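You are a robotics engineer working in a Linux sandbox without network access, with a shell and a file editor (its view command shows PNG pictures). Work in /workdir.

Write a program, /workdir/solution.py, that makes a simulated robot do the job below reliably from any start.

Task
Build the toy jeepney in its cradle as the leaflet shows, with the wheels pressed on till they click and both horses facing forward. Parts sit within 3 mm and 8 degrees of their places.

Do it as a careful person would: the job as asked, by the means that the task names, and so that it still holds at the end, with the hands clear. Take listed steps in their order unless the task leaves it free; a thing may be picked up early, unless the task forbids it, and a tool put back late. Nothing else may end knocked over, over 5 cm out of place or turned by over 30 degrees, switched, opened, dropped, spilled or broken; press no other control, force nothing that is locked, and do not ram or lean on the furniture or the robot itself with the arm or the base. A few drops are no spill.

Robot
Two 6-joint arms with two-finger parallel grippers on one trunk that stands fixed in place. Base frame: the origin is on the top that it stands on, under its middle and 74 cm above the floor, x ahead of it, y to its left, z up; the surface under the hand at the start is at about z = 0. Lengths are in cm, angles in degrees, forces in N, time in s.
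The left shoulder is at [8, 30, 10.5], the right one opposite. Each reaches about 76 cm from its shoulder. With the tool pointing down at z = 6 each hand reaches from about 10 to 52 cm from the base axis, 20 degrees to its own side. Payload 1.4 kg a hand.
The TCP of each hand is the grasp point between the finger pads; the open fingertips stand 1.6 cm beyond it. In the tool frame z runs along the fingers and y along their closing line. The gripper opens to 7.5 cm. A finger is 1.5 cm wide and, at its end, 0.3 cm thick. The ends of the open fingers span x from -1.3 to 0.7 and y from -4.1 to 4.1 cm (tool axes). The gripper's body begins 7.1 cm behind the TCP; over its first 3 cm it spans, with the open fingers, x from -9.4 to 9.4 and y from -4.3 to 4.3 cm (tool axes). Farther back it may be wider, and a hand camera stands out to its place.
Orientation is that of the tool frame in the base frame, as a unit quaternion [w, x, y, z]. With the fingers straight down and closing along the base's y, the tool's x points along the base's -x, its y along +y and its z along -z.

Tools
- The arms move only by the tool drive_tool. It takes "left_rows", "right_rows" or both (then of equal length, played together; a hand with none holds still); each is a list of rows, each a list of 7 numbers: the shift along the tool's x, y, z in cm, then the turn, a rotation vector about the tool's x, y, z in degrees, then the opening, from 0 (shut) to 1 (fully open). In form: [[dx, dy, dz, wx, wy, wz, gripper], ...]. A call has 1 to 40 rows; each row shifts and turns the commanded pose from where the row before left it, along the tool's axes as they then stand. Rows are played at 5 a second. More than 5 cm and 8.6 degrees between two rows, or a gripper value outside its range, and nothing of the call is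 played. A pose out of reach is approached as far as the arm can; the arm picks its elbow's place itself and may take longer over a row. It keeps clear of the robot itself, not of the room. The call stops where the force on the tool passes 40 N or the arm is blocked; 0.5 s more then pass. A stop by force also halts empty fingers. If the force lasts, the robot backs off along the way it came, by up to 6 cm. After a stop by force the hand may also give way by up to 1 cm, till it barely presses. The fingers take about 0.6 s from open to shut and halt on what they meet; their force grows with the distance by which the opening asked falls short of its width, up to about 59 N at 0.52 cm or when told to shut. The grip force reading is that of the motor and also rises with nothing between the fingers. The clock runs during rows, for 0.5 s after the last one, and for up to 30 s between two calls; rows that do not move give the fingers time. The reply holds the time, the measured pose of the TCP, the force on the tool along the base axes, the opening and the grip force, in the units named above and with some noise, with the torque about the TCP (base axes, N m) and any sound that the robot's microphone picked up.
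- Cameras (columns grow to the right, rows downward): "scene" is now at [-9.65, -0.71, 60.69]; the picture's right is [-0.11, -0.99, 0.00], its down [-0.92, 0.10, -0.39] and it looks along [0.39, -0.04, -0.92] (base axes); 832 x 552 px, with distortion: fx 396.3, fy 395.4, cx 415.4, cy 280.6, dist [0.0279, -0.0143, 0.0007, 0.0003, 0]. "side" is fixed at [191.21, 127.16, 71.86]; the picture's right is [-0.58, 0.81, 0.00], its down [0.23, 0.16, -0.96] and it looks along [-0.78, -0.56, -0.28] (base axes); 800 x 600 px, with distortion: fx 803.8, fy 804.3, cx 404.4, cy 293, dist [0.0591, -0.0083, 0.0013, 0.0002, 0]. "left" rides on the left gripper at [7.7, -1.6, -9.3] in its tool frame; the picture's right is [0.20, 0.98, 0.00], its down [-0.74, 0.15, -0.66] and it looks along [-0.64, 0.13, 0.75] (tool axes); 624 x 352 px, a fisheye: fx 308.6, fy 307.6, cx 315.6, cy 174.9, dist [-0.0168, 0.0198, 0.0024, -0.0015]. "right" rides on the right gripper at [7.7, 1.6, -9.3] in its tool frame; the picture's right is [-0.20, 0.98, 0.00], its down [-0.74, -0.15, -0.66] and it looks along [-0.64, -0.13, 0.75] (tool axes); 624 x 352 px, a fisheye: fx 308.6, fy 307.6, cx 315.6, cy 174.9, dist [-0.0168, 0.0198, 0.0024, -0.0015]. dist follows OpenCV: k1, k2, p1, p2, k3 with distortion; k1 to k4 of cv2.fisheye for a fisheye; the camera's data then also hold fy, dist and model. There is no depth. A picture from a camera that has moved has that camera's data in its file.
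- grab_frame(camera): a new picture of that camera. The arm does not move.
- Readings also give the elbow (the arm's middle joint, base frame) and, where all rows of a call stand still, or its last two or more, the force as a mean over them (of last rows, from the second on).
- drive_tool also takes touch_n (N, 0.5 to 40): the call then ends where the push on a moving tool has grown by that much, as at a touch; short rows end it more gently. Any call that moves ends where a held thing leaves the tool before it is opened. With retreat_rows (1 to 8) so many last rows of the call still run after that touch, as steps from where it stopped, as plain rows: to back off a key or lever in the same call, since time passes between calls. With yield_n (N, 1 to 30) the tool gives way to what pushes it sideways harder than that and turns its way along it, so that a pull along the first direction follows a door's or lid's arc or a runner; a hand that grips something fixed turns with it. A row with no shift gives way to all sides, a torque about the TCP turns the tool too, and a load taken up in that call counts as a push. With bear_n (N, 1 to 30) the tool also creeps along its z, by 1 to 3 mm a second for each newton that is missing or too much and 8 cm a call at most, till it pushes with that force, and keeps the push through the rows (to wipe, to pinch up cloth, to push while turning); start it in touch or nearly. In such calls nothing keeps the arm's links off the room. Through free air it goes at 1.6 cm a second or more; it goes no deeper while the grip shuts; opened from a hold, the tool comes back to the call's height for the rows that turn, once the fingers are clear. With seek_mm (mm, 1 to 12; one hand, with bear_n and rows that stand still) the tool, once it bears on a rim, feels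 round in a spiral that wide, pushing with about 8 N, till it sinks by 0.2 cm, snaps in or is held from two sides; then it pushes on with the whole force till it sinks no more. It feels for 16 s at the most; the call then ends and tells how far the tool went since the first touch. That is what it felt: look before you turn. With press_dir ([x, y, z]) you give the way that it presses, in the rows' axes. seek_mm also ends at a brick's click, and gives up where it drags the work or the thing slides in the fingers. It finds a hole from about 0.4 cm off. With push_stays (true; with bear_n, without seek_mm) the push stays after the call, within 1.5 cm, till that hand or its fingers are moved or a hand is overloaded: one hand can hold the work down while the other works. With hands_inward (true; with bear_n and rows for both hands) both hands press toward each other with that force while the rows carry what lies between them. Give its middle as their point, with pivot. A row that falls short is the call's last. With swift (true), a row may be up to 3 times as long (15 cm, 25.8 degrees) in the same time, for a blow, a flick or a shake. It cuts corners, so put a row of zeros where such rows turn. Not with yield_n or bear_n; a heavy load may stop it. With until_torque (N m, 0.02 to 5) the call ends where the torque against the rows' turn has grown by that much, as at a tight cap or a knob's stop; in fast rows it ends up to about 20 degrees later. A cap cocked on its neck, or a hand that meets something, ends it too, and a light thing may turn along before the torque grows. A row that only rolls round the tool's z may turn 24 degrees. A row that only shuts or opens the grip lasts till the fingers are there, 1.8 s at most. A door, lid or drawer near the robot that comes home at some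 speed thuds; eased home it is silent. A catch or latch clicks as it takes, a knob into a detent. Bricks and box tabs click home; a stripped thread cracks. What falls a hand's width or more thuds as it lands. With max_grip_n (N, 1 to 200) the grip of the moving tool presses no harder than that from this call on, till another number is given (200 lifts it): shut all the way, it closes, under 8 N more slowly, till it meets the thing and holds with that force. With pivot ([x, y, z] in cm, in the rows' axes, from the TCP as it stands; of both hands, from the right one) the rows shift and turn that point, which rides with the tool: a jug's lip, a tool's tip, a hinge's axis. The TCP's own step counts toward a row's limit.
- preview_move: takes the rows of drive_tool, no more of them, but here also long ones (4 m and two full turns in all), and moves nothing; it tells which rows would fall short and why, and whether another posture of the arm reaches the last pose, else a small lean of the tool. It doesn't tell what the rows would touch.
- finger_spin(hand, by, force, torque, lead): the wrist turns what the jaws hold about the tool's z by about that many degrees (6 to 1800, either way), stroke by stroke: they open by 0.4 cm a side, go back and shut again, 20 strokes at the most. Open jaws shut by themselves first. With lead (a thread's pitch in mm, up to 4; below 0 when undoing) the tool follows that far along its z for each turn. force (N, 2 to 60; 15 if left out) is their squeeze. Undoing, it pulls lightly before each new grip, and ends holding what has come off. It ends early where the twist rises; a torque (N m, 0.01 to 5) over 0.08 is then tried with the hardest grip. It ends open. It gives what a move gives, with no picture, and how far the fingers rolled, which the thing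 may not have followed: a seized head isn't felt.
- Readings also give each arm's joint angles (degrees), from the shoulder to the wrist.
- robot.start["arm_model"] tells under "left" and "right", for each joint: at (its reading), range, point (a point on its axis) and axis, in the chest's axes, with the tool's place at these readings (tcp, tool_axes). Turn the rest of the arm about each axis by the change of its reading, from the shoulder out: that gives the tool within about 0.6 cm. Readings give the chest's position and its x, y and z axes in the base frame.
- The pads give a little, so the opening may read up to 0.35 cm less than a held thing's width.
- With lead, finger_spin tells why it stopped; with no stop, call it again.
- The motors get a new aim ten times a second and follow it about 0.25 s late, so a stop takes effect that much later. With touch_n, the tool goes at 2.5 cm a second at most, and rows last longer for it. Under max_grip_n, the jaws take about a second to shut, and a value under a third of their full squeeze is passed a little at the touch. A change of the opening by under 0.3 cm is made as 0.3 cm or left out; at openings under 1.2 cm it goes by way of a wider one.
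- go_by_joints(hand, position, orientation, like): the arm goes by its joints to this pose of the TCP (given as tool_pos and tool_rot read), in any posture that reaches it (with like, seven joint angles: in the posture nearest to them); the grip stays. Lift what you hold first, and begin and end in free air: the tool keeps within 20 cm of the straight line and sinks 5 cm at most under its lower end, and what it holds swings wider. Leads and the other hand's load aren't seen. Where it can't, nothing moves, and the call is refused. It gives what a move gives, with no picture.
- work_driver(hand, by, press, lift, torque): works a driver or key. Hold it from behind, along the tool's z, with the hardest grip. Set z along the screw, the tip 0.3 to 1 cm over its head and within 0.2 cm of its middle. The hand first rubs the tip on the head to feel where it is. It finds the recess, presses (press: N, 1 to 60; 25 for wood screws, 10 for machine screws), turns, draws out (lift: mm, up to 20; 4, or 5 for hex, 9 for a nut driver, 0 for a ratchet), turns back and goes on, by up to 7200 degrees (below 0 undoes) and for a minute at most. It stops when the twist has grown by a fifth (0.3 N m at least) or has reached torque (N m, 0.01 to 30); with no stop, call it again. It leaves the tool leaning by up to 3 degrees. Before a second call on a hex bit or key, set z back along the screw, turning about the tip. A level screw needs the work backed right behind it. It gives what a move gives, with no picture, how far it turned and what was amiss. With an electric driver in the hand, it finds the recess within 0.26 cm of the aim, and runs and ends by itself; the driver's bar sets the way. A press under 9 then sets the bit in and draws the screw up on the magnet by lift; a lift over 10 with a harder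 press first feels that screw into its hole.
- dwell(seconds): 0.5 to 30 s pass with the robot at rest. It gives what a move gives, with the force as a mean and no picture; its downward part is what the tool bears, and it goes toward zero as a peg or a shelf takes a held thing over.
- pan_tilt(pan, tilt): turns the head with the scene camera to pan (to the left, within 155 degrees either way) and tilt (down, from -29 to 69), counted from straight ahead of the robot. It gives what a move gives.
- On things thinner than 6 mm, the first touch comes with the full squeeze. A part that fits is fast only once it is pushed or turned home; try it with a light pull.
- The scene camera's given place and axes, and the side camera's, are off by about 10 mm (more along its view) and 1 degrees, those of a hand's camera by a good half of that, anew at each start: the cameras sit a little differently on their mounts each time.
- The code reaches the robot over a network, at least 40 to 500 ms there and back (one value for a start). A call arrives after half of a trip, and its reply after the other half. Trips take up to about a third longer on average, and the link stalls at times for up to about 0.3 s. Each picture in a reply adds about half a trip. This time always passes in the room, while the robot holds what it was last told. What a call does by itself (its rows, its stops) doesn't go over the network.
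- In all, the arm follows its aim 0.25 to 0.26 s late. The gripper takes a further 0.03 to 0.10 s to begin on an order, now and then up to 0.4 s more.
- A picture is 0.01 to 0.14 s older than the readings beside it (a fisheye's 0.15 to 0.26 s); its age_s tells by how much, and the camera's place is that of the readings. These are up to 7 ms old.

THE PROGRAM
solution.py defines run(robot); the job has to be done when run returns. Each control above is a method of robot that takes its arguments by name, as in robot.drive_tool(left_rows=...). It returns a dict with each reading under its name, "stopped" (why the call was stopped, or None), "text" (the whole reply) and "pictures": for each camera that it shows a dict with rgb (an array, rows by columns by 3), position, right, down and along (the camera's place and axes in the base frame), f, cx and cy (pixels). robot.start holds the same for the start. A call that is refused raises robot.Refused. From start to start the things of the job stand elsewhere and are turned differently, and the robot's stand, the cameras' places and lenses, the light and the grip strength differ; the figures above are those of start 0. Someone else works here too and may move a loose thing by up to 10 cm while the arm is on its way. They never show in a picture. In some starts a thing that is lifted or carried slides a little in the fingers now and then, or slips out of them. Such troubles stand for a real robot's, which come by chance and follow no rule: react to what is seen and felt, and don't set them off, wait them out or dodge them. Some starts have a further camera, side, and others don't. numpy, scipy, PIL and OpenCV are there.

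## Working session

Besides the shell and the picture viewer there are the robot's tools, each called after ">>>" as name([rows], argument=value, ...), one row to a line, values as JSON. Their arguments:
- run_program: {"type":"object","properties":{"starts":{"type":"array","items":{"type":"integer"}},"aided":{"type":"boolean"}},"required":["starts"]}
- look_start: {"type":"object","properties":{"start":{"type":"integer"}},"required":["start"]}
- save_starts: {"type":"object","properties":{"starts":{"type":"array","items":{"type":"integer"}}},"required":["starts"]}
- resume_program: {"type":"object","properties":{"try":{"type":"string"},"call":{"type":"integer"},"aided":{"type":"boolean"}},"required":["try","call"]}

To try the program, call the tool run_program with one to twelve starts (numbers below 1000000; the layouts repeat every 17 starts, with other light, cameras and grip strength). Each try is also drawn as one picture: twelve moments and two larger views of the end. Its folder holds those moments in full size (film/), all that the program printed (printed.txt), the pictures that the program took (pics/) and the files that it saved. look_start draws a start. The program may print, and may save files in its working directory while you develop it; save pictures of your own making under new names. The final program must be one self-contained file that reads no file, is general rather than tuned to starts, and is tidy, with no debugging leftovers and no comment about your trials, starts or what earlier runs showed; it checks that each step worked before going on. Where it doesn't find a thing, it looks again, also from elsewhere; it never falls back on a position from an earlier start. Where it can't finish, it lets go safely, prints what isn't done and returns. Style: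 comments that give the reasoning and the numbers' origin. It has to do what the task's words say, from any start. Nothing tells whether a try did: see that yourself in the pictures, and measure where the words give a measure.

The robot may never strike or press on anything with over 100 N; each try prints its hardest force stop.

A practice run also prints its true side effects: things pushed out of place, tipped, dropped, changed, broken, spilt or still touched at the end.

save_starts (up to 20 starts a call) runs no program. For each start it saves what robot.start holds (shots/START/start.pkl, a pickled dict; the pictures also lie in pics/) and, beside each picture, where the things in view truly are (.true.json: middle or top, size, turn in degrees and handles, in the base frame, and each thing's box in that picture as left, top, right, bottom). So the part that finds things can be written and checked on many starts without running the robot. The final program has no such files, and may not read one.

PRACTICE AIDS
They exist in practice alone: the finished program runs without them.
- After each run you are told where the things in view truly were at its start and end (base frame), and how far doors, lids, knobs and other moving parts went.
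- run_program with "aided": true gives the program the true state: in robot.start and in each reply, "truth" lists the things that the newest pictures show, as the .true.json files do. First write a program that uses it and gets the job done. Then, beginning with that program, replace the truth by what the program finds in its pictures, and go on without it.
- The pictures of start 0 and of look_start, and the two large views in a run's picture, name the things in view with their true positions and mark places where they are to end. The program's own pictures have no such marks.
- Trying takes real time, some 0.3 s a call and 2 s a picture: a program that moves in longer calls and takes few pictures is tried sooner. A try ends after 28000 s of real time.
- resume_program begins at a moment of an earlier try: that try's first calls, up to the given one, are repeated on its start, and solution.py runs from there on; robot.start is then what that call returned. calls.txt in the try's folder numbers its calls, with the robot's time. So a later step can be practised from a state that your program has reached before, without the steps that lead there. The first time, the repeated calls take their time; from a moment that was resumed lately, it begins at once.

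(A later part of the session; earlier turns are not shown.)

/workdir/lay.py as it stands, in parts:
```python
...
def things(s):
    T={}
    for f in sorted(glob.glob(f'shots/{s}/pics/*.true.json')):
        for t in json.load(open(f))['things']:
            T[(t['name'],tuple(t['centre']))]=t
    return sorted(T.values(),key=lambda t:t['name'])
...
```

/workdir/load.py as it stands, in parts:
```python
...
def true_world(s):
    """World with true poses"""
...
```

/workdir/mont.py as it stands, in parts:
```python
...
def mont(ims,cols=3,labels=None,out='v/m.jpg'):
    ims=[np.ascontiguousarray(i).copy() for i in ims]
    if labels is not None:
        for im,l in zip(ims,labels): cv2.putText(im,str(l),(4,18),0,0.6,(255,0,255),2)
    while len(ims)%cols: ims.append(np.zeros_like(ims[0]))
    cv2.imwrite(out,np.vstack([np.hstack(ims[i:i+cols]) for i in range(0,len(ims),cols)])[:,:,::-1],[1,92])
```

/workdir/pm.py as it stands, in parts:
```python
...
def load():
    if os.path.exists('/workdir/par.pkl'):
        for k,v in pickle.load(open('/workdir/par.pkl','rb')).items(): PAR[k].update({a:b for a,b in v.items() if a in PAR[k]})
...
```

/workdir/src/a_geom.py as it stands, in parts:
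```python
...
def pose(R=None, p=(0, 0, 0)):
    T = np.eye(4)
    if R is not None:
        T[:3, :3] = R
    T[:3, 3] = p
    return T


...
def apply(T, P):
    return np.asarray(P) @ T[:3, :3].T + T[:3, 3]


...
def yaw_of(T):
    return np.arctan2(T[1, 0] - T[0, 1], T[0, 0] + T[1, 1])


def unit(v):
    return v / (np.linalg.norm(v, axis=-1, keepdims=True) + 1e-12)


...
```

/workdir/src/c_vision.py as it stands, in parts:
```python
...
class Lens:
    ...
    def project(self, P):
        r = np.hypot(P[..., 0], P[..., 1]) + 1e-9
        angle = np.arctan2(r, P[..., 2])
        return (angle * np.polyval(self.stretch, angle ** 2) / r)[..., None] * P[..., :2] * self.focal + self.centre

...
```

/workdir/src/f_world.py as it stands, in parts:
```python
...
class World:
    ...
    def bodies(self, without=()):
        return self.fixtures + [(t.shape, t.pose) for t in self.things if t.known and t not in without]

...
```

View /workdir/start0/pics/000_scene.png

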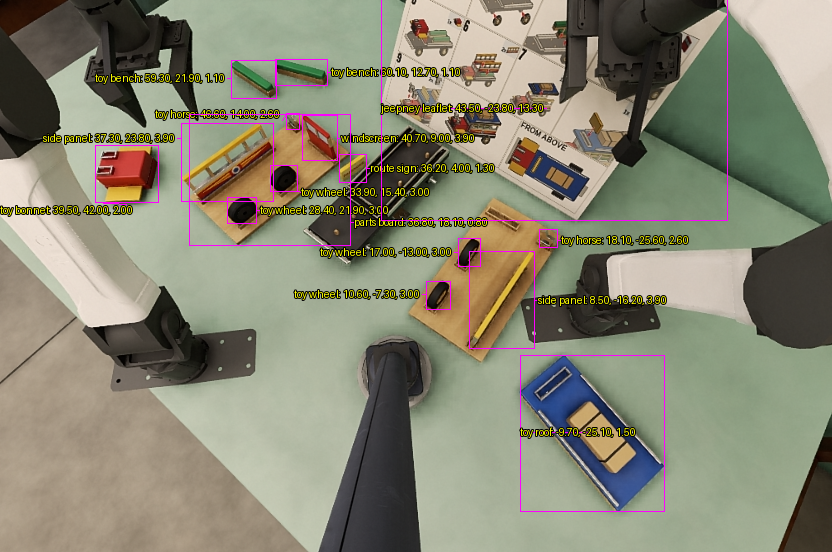

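```bash
cd /workdir; cat mont.py lay.py; ls runs; ls v | head -50; export OMP_NUM_THREADS=1 OPENBLAS_NUM_THREADS=1; (python t7.py 0 1 2 3 4 5 6 7 8 > o1.txt &  python t7.py 9 10 11 12 13 14 15 16 > o2.txt; wait); cat o1.txt o2.txt
```

```text
import cv2, numpy as np
def mont(ims,cols=3,labels=None,out='v/m.jpg'):
    ims=[np.ascontiguousarray(i).copy() for i in ims]
    if labels is not None:
        for im,l in zip(ims,labels): cv2.putText(im,str(l),(4,18),0,0.6,(255,0,255),2)
    while len(ims)%cols: ims.append(np.zeros_like(ims[0]))
    cv2.imwrite(out,np.vstack([np.hstack(ims[i:i+cols]) for i in range(0,len(ims),cols)])[:,:,::-1],[1,92])
import json,glob,sys
def things(s):
    T={}
    for f in sorted(glob.glob(f'shots/{s}/pics/*.true.json')):
        for t in json.load(open(f))['things']:
            T[(t['name'],tuple(t['centre']))]=t
    return sorted(T.values(),key=lambda t:t['name'])
if __name__=='__main__':
  names={}
  for s in range(17):
    print(s,' | '.join(f"{t['name'].replace('toy ','')[:7]} {t['centre'][0]:.0f},{t['centre'][1]:.0f},{t['yaw']:.0f}" for t in things(s) if t['name'] not in('toy wheel','toy horse','side panel')))
    for t in things(s): names.setdefault(t['name'],set()).add((tuple(t['size']),tuple(t['foot_top_z']),tuple(t.keys())[6:]))
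  for k,v in names.items(): print(k,v)
002_start10
003_start10
004_start10
005_start10
006_start0
006_start13
006_start5
006_start6
007_start1
007_start11
007_start12
007_start14
007_start15
007_start16
007_start2
007_start3
007_start4
007_start7
007_start8
007_start9
a.jpg
b.jpg
c.jpg
m.jpg
m0.jpg
m1.jpg
m2.jpg
0 17 whee:l0 whee:l2 whee:l1 whee:l1 benc:l3 benc:l7(-16,0) wind:l1 bonn:l2 pane:l0 pane:r1 roof:[pick('r',(0,0))] sign:l9(-8,-10) hors:l0 hors:r6(0,-20)
1 10 whee:l2 whee:l2 whee:l0 whee:l1 benc:l1 benc:l1 wind:l1 bonn:[pick('l',(0,0))] pane:l0 pane:l0 roof:l10(16,20) sign:l14(16,20) hors:l1 hors:l1
2 12 whee:l1 whee:l1 whee:l0 whee:l1 benc:l2 benc:[NOPICK] wind:l2 bonn:[pick('l',(-16,10))] pane:l1 pane:l0 roof:l1 sign:l4 hors:l3 hors:l1
3 13 whee:l1 whee:[pick('l',(0,0))NOPLACE] whee:l0 whee:l1 benc:[NOPICK] benc:[NOPICK] wind:l3 bonn:l0 pane:l2 pane:l0 roof:[pick('l',(0,0))] sign:l2 hors:l15(16,-35) hors:l2
4 11 whee:l1 whee:l2 whee:l0 whee:l0 benc:l2 benc:l9(0,10) wind:l1 bonn:l8(0,20) pane:l2 pane:l0 roof:l0 sign:l3 hors:l3 hors:l1
5 12 whee:l1 whee:l1 whee:l0 whee:l0 benc:l1 benc:[pick('l',(16,-35))] wind:l1 bonn:[NOPICK] pane:l1 pane:l0 roof:l1 sign:l2 hors:l4(8,0) hors:l0
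6 14 whee:l0 whee:l1 whee:l0 whee:l0 benc:l2 benc:l11(-8,-20) wind:l1 bonn:l2 pane:l0 pane:l0 roof:l0 sign:l3 hors:l1 hors:l0
7 9 whee:l0 whee:l0 whee:l0 whee:l1 benc:l1 benc:l3 wind:l0 bonn:l12(-8,20) pane:l0 pane:l0 roof:[pick('l',(-16,0))] sign:l7(0,10) hors:l0 hors:l0
8 12 whee:l1 whee:l2 whee:l0 whee:l1 benc:l4 benc:l6 wind:l4 bonn:l3(-8,0) pane:l1 pane:l0 roof:l4 sign:l3 hors:l9(8,-10) hors:l1
9 11 whee:l1 whee:l2 whee:l0 whee:l0 benc:l3 benc:l4 wind:l1 bonn:l12(8,-20) pane:l1 pane:l0 roof:l8(16,10) sign:l2 hors:l3 hors:l0
10 10 whee:l0 whee:l1 whee:l0 whee:l1 benc:l2 benc:l4 wind:l1 bonn:l2 pane:l0 pane:l0 roof:[pick('l',(0,0))] sign:l11(-16,0) hors:l1 hors:l1
11 12 whee:l1 whee:l1 whee:l0 whee:l0 benc:l8(16,0) benc:l9(8,0) wind:l1 bonn:l9(16,0) pane:l0 pane:l0 roof:l2 sign:l2 hors:l3 hors:l0
12 11 whee:l0 whee:l1 whee:l0 whee:l0 benc:l1 benc:l2 wind:l1 bonn:l5(0,10) pane:l0 pane:l0 roof:l8(0,-35) sign:l3 hors:l2 hors:[pick('l',(0,0))NOPLACE]
13 10 whee:l1 whee:l1 whee:l0 whee:l0 benc:l6 benc:[NOPICK] wind:l0 bonn:[pick('l',(0,0))] pane:l3 pane:l0 roof:l1 sign:l1 hors:l2 hors:l0
14 16 whee:l0 whee:l1 whee:l0 whee:l1 benc:l1 benc:l18(16,-20) wind:r2 bonn:l8(0,-20) pane:l0 pane:l0 roof:[pick('l',(-8,35))] sign:r3 hors:l3 hors:r7(-8,-10)
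15 12 whee:l1 whee:l1 whee:l0 whee:l0 benc:l1 benc:l13(-16,0) wind:l1 bonn:l8(-16,0) pane:l0 pane:l0 roof:l9(-8,-20) sign:l2 hors:l2 hors:l0
16 13 whee:l1 whee:l1 whee:l0 whee:l1 benc:l12(-8,10) benc:[NOPICK] wind:l3 bonn:l3 pane:l1 pane:l0 roof:[pick('l',(0,0))] sign:[NOPICK] hors:l7(0,-10) hors:l0
```

```bash
cd /workdir; cat > t8.py <<'E'
from load import *
ims=[]
for s in range(17):
    W=true_world(s); o=[]
    for t in W.things:
        if t.kind in('bench','bonnet','roof','sign'):
            v=[t.pose[:2,3]-h.links.foot[:2] for h in W.hands.values()]; r=np.linalg.norm(v,axis=1); k=r.argmin()
            a=(yaw_of(t.pose)-np.arctan2(v[k][1],v[k][0]))/DEG
            o.append(f"{t.kind[:4]} {'lr'[k]}{r[k]:.0f}/{(a+180)%360-180:.0f}")
    print(s,' | '.join(o))
    im=np.full((330,390,3),235,np.uint8); C=W.things[0].pose
    px=lambda P:(np.c_[-apply(inv(C),P)[:,1]*2.6+195,-apply(inv(C),P)[:,0]*2.6+130]).astype(np.int32)
    col={BLACK:(0,0,0),WOOD:(200,150,80),RED:(220,0,0),YELLOW:(220,200,0),BLUE:(0,0,220),GREEN:(0,160,0)}
    for sh,T in W.bodies():
        for a,b,c,_ in sorted(sh.solids,key=lambda s:s[1][:,2].max()):
            if sh is POLE and b[:,2].max()>20: continue
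            cv2.fillConvexPoly(im,cv2.convexHull(px(apply(T,np.vstack([a,b])))),col.get(c,(150,150,150)))
    for h in W.hands.values():
        for r in (52,66): cv2.circle(im,tuple(map(int,px(h.links.foot[None])[0])),int(r*2.6),(255,120,120) if h.name=='left' else (120,120,255))
    ims.append(im)
mont(ims,5,range(17))
print(W.hands['left'].links.low/DEG,W.hands['left'].links.high/DEG,W.hands['right'].links.low/DEG,W.hands['right'].links.high/DEG)
E
python t8.py
```

```text
0 benc l57/83 | benc l54/-126 | bonn l36/-113 | roof r16/47 | sign l40/-103
1 benc l39/-149 | benc l47/-135 | bonn l59/-23 | roof r45/58 | sign l31/107
2 benc l54/177 | benc l71/-117 | bonn l69/130 | roof r18/-125 | sign l39/74
3 benc l73/-63 | benc l75/151 | bonn l45/-56 | roof r24/89 | sign l28/-149
4 benc l49/121 | benc l63/134 | bonn l59/31 | roof r24/-115 | sign l41/-29
5 benc l43/151 | benc l64/78 | bonn l76/123 | roof r19/-51 | sign l25/-93
6 benc l65/11 | benc l53/17 | bonn l35/-115 | roof r18/123 | sign l55/140
7 benc l37/150 | benc l55/37 | bonn l29/154 | roof r38/49 | sign l35/88
8 benc l62/155 | benc l66/-14 | bonn l52/-79 | roof r16/-58 | sign r22/170
9 benc l58/-43 | benc l49/-32 | bonn l71/20 | roof r20/1 | sign l30/78
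10 benc l49/-53 | benc l57/43 | bonn l46/42 | roof r29/74 | sign l32/-141
11 benc l58/-98 | benc l67/44 | bonn l60/117 | roof r17/-146 | sign r40/77
12 benc l39/53 | benc l48/-81 | bonn l40/132 | roof r29/63 | sign l35/176
13 benc l60/-44 | benc l71/-66 | bonn l60/-150 | roof r22/172 | sign l20/168
14 benc l36/101 | benc l70/56 | bonn l50/-139 | roof r17/80 | sign l22/98
15 benc l64/170 | benc l30/-107 | bonn l59/-107 | roof r19/82 | sign l16/133
16 benc l57/100 | benc l75/2 | bonn l66/18 | roof r20/56 | sign l59/-14
[-173.  -88.    2.  -88.  -88. -118.] [148. 118. 175.  88.  88. 118.] [-148.  -88.    2.  -88.  -88. -118.] [173. 118. 175.  88.  88. 118.]
```

View /workdir/v/m.jpg

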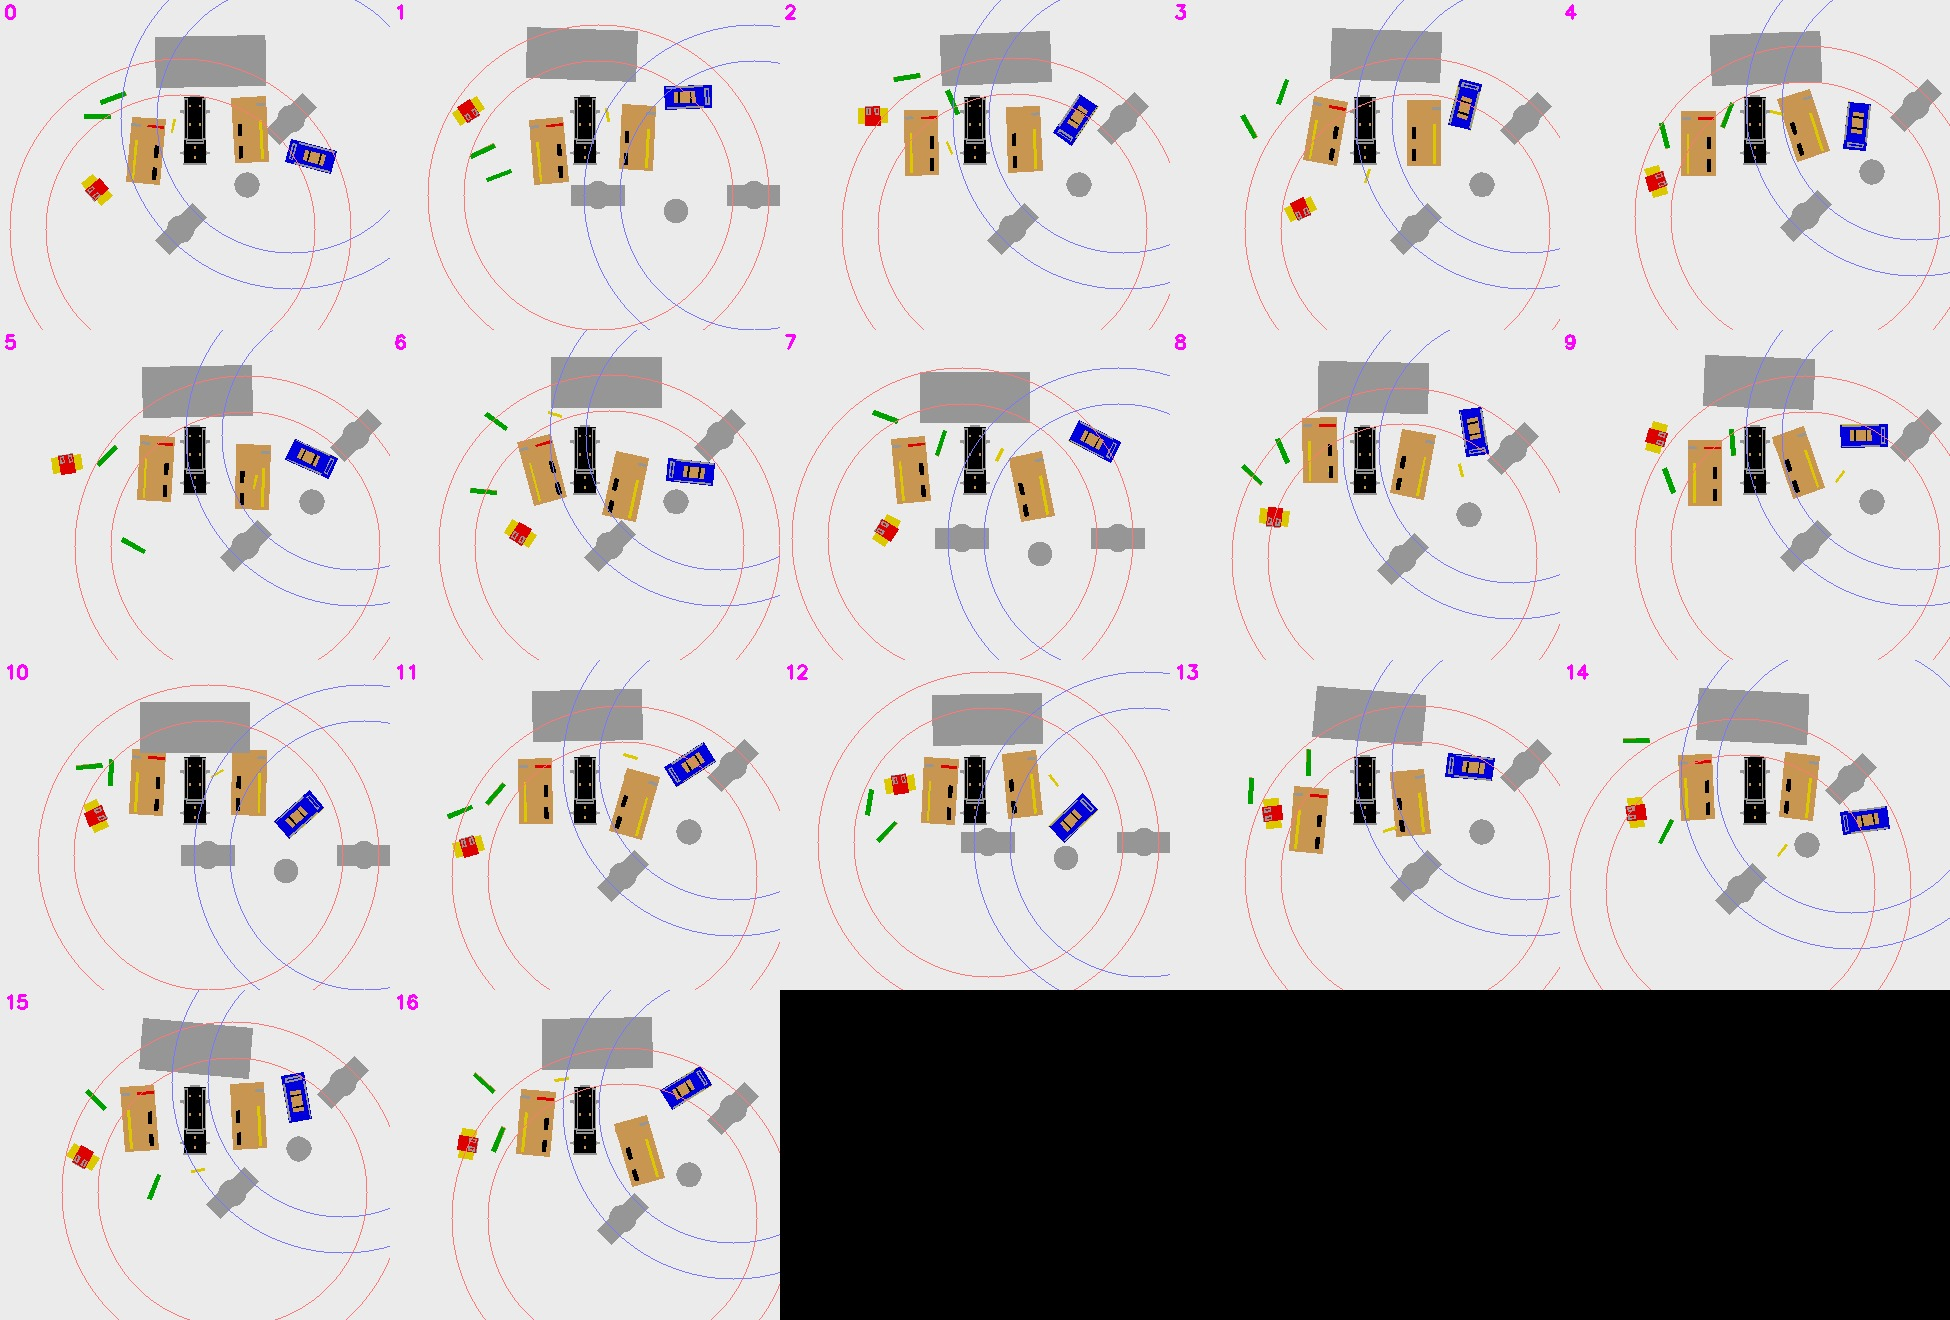

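```bash
cd /workdir; df -h . | tail -1; ls v pics runs/003_start10 runs/003_start10/pics | head -60; du -sh runs; python - <<'E'
import pickle
L=pickle.load(open('runs/007_start1/log.pkl','rb'))[1]
r=L[0][1]; print({k:v for k,v in r.items() if k not in('truth','text','pictures')}); print(r['text'][:900])
E
```

```text
/dev/vda        252G  1.9G   80G   3% /
pics:

runs/003_start10:
calls.txt
film
film.png
log.pkl
pics
printed.txt
solution.py

runs/003_start10/pics:
000_left.json
000_left.png
000_right.json
000_right.png
000_scene.json
000_scene.png
000_side.json
000_side.png
006_left.json
006_left.png
008_left.json
008_left.png
010_left.json
010_left.png
013_left.json
013_left.png
015_left.json
015_left.png
017_left.json
017_left.png
020_left.json
020_left.png
022_left.json
022_left.png
024_left.json
024_left.png
027_left.json
027_left.png
029_left.json
029_left.png

v:
a.jpg
b.jpg
c.jpg
m.jpg
m0.jpg
m1.jpg
m2.jpg
403M	runs
{'stopped': None, 'clock': 7.2, 'left_tool_pos': [-5.58, 55.33, 32.14], 'left_tool_rot': [-0.118, -0.067, 0.951, 0.279], 'left_ft_force': [0.0, 2.6, 3.8], 'left_torque': [0.01, -0.03, 0.03], 'left_width': 7.49, 'left_grip_force': 0.0, 'left_joint angles': [-99.6, -18.1, 0.0, 84.2, 79.9, 99.9, -94.5], 'left_elbow': [7.0, 23.88, 35.6], 'right_tool_pos': [29.6, -30.05, 29.14], 'right_tool_rot': [0.313, 0.003, 0.95, 0.001], 'right_ft_force': [1.1, 0.1, 2.7], 'right_torque': [-0.02, 0.04, 0.0], 'right_width': 7.49, 'right_grip_force': 0.0, 'right_joint angles': [-0.3, -19.7, 0.0, 84.9, 78.2, 89.8, 0.1], 'right_elbow': [-0.9, -29.98, 35.4], "left joints allow a turn about the tool's z of": [20.0, -230.0], 'chest position': [0.0, -0.02, 10.5], 'chest axes': [[1.0, 0.0, 0.0], [0.0, 1.0, 0.0], [0.0, 0.0, 1.0]]}
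clock: 7.2
left_tool_pos: [-5.58, 55.33, 32.14]
left_tool_rot: [-0.118, -0.067, 0.951, 0.279]
left_ft_force: [0.0, 2.6, 3.8]
left_torque: [0.01, -0.03, 0.03]
left_width: 7.49
left_grip_force: 0.0
left_joint angles: [-99.6, -18.1, 0.0, 84.2, 79.9, 99.9, -94.5]
left_elbow: [7.0, 23.88, 35.6]
right_tool_pos: [29.6, -30.05, 29.14]
right_tool_rot: [0.313, 0.003, 0.95, 0.001]
right_ft_force: [1.1, 0.1, 2.7]
right_torque: [-0.02, 0.04, 0.0]
right_width: 7.49
right_grip_force: 0.0
right_joint angles: [-0.3, -19.7, 0.0, 84.9, 78.2, 89.8, 0.1]
right_elbow: [-0.9, -29.98, 35.4]
left joints allow a turn about the tool's z of: [20.0, -230.0]
chest position: [0.0, -0.02, 10.5]
chest axes: [[1.0, 0.0, 0.0], [0.0, 1.0, 0.0], [0.0, 0.0, 1.0]]
```

View /workdir/v/a.jpg

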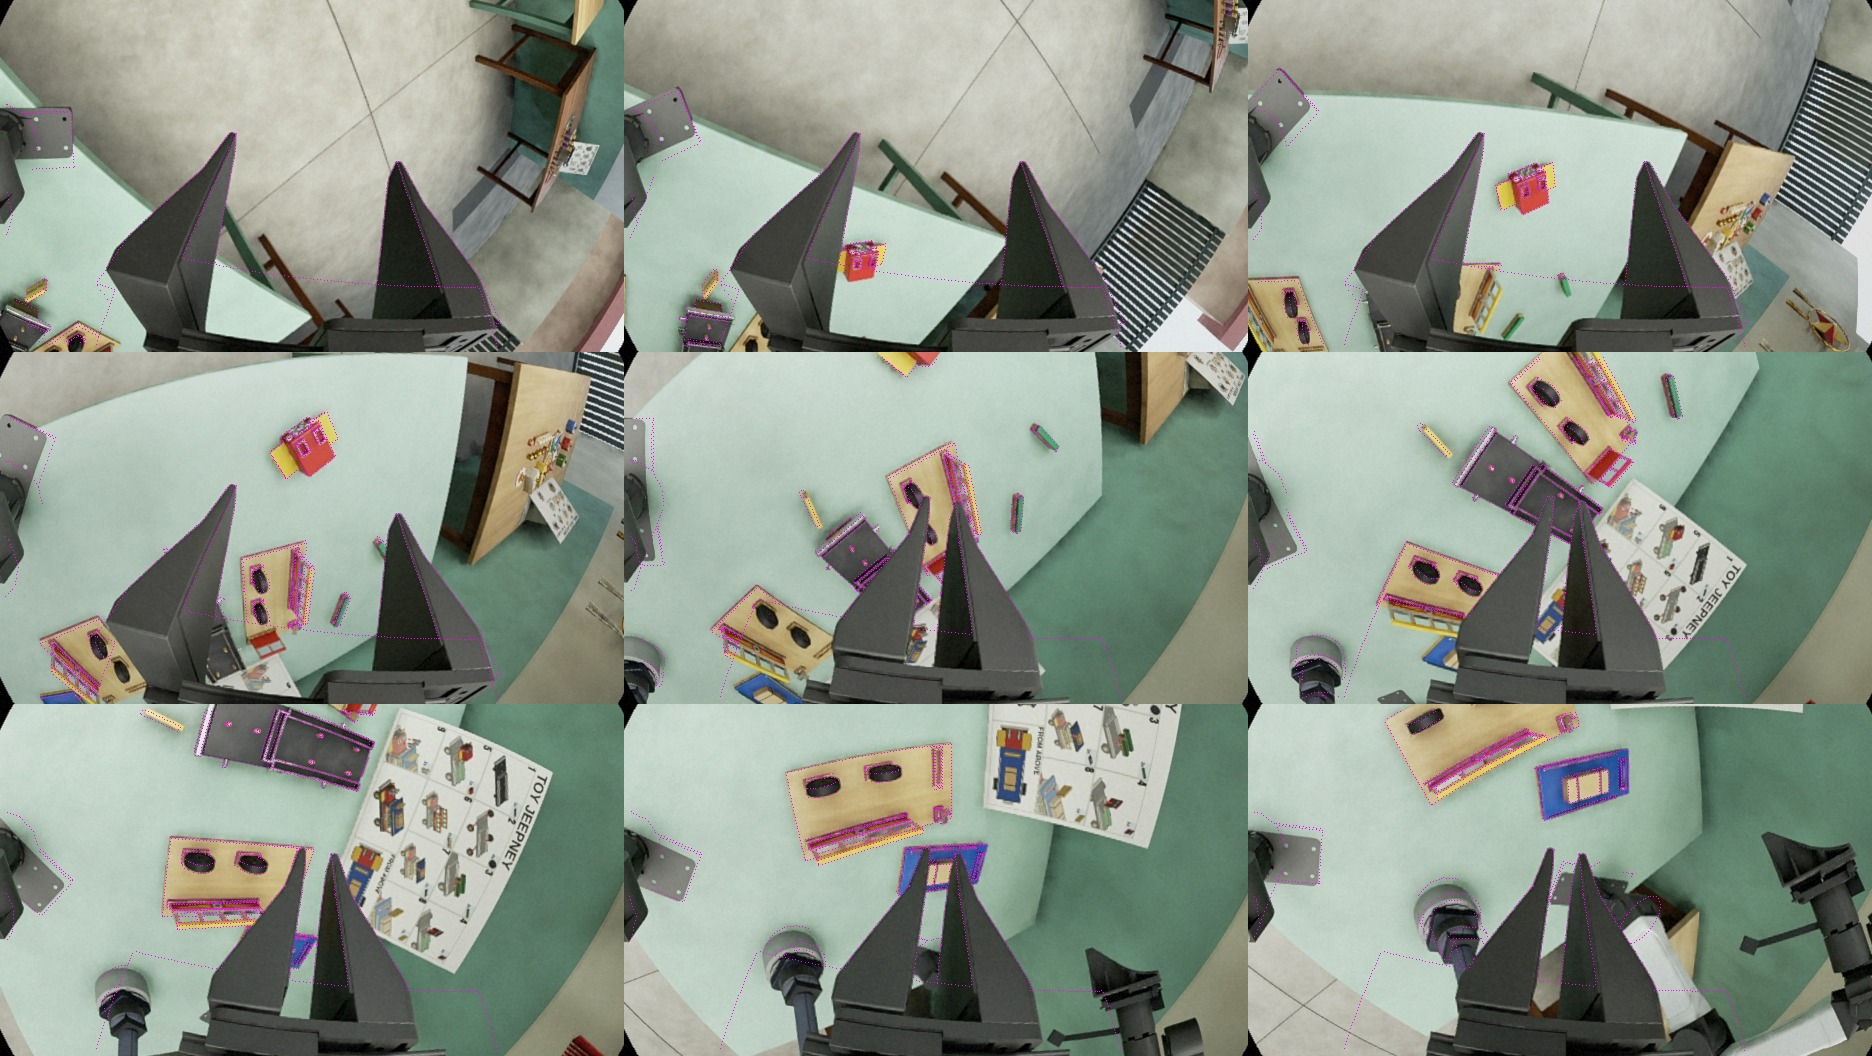

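```bash
cd /workdir; ls runs/003_start10/pics/*.png | tr '\n' ' '; python - <<'E'
import cv2,glob
from mont import mont
fs=sorted(glob.glob('runs/003_start10/pics/0*_left.png'))[1:]
mont([cv2.resize(cv2.imread(f)[:,:,::-1],None,fx=.5,fy=.5,interpolation=cv2.INTER_AREA) for f in fs],5,[f[-12:-9] for f in fs])
E
```

```text
runs/003_start10/pics/000_left.png runs/003_start10/pics/000_right.png runs/003_start10/pics/000_scene.png runs/003_start10/pics/000_side.png runs/003_start10/pics/006_left.png runs/003_start10/pics/008_left.png runs/003_start10/pics/010_left.png runs/003_start10/pics/013_left.png runs/003_start10/pics/015_left.png runs/003_start10/pics/017_left.png runs/003_start10/pics/020_left.png runs/003_start10/pics/022_left.png runs/003_start10/pics/024_left.png runs/003_start10/pics/027_left.png runs/003_start10/pics/029_left.png 
```

View /workdir/v/m.jpg

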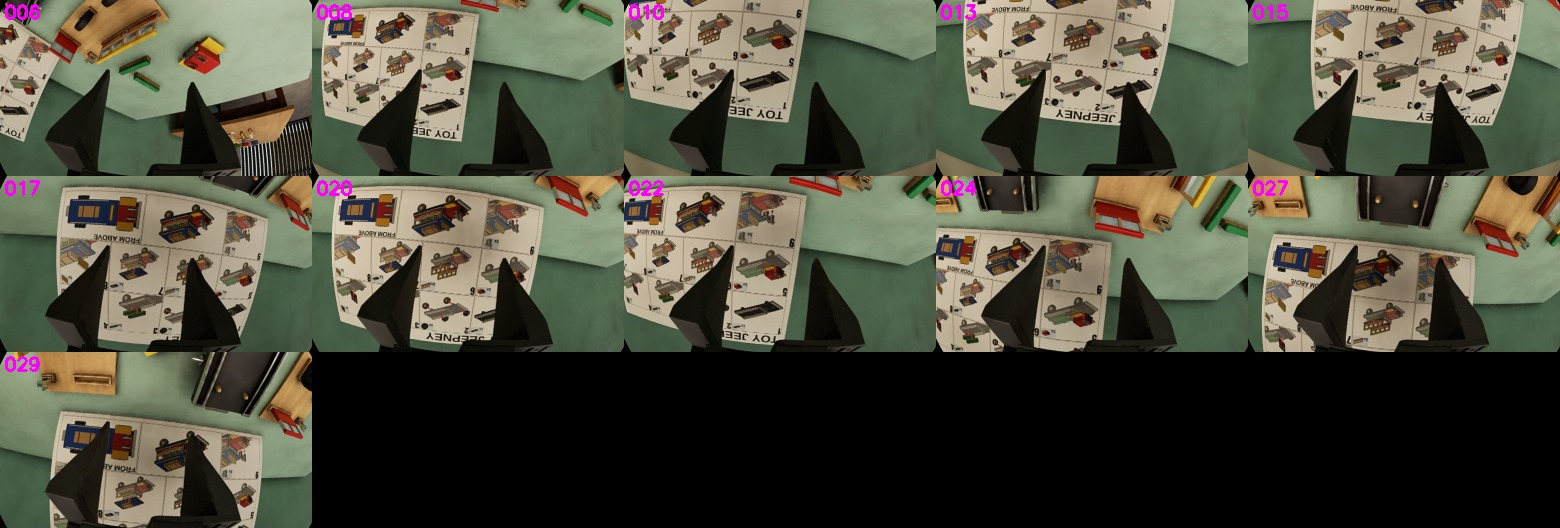

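```bash
cd /workdir; cat > t9.py <<'E'
from load import *
import json
def pic(f):
    p=json.load(open(f[:-4]+'.json')); p['rgb']=cv2.imread(f)[:,:,::-1].copy(); return p
p=pic('runs/003_start10/pics/017_left.png'); print([k for k in p]); p.setdefault('f',p.get('fx')); L=Lens(p)
# leaflet plane from its true pose
W=true_world(10); lf=[t for t in W.things if t.kind=='leaflet'][0].pose
cam=pose(np.c_[p['right'],p['down'],p['along']],p['position'])
up=unit(np.array([14.95,0,26.5]))
u,v=np.meshgrid(np.linspace(3,-23,1560),np.linspace(20,0,1200))
P=np.array([-9.65,0,0])+v[...,None]*up+u[...,None]*np.array([0,1,0])
px=L.project(apply(inv(cam)@lf,P)).astype(np.float32)
im=cv2.remap(p['rgb'],px,None,cv2.INTER_CUBIC)
im=(255*(im/255.*1.4).clip(0,1)**.7).astype(np.uint8)
cv2.imwrite('v/m.jpg',im[150:,:,::-1])
E
python t9.py
```

```text
['position', 'right', 'down', 'along', 'f', 'cx', 'cy', 'fy', 'dist', 'model', 'age_s', 'rgb']
```

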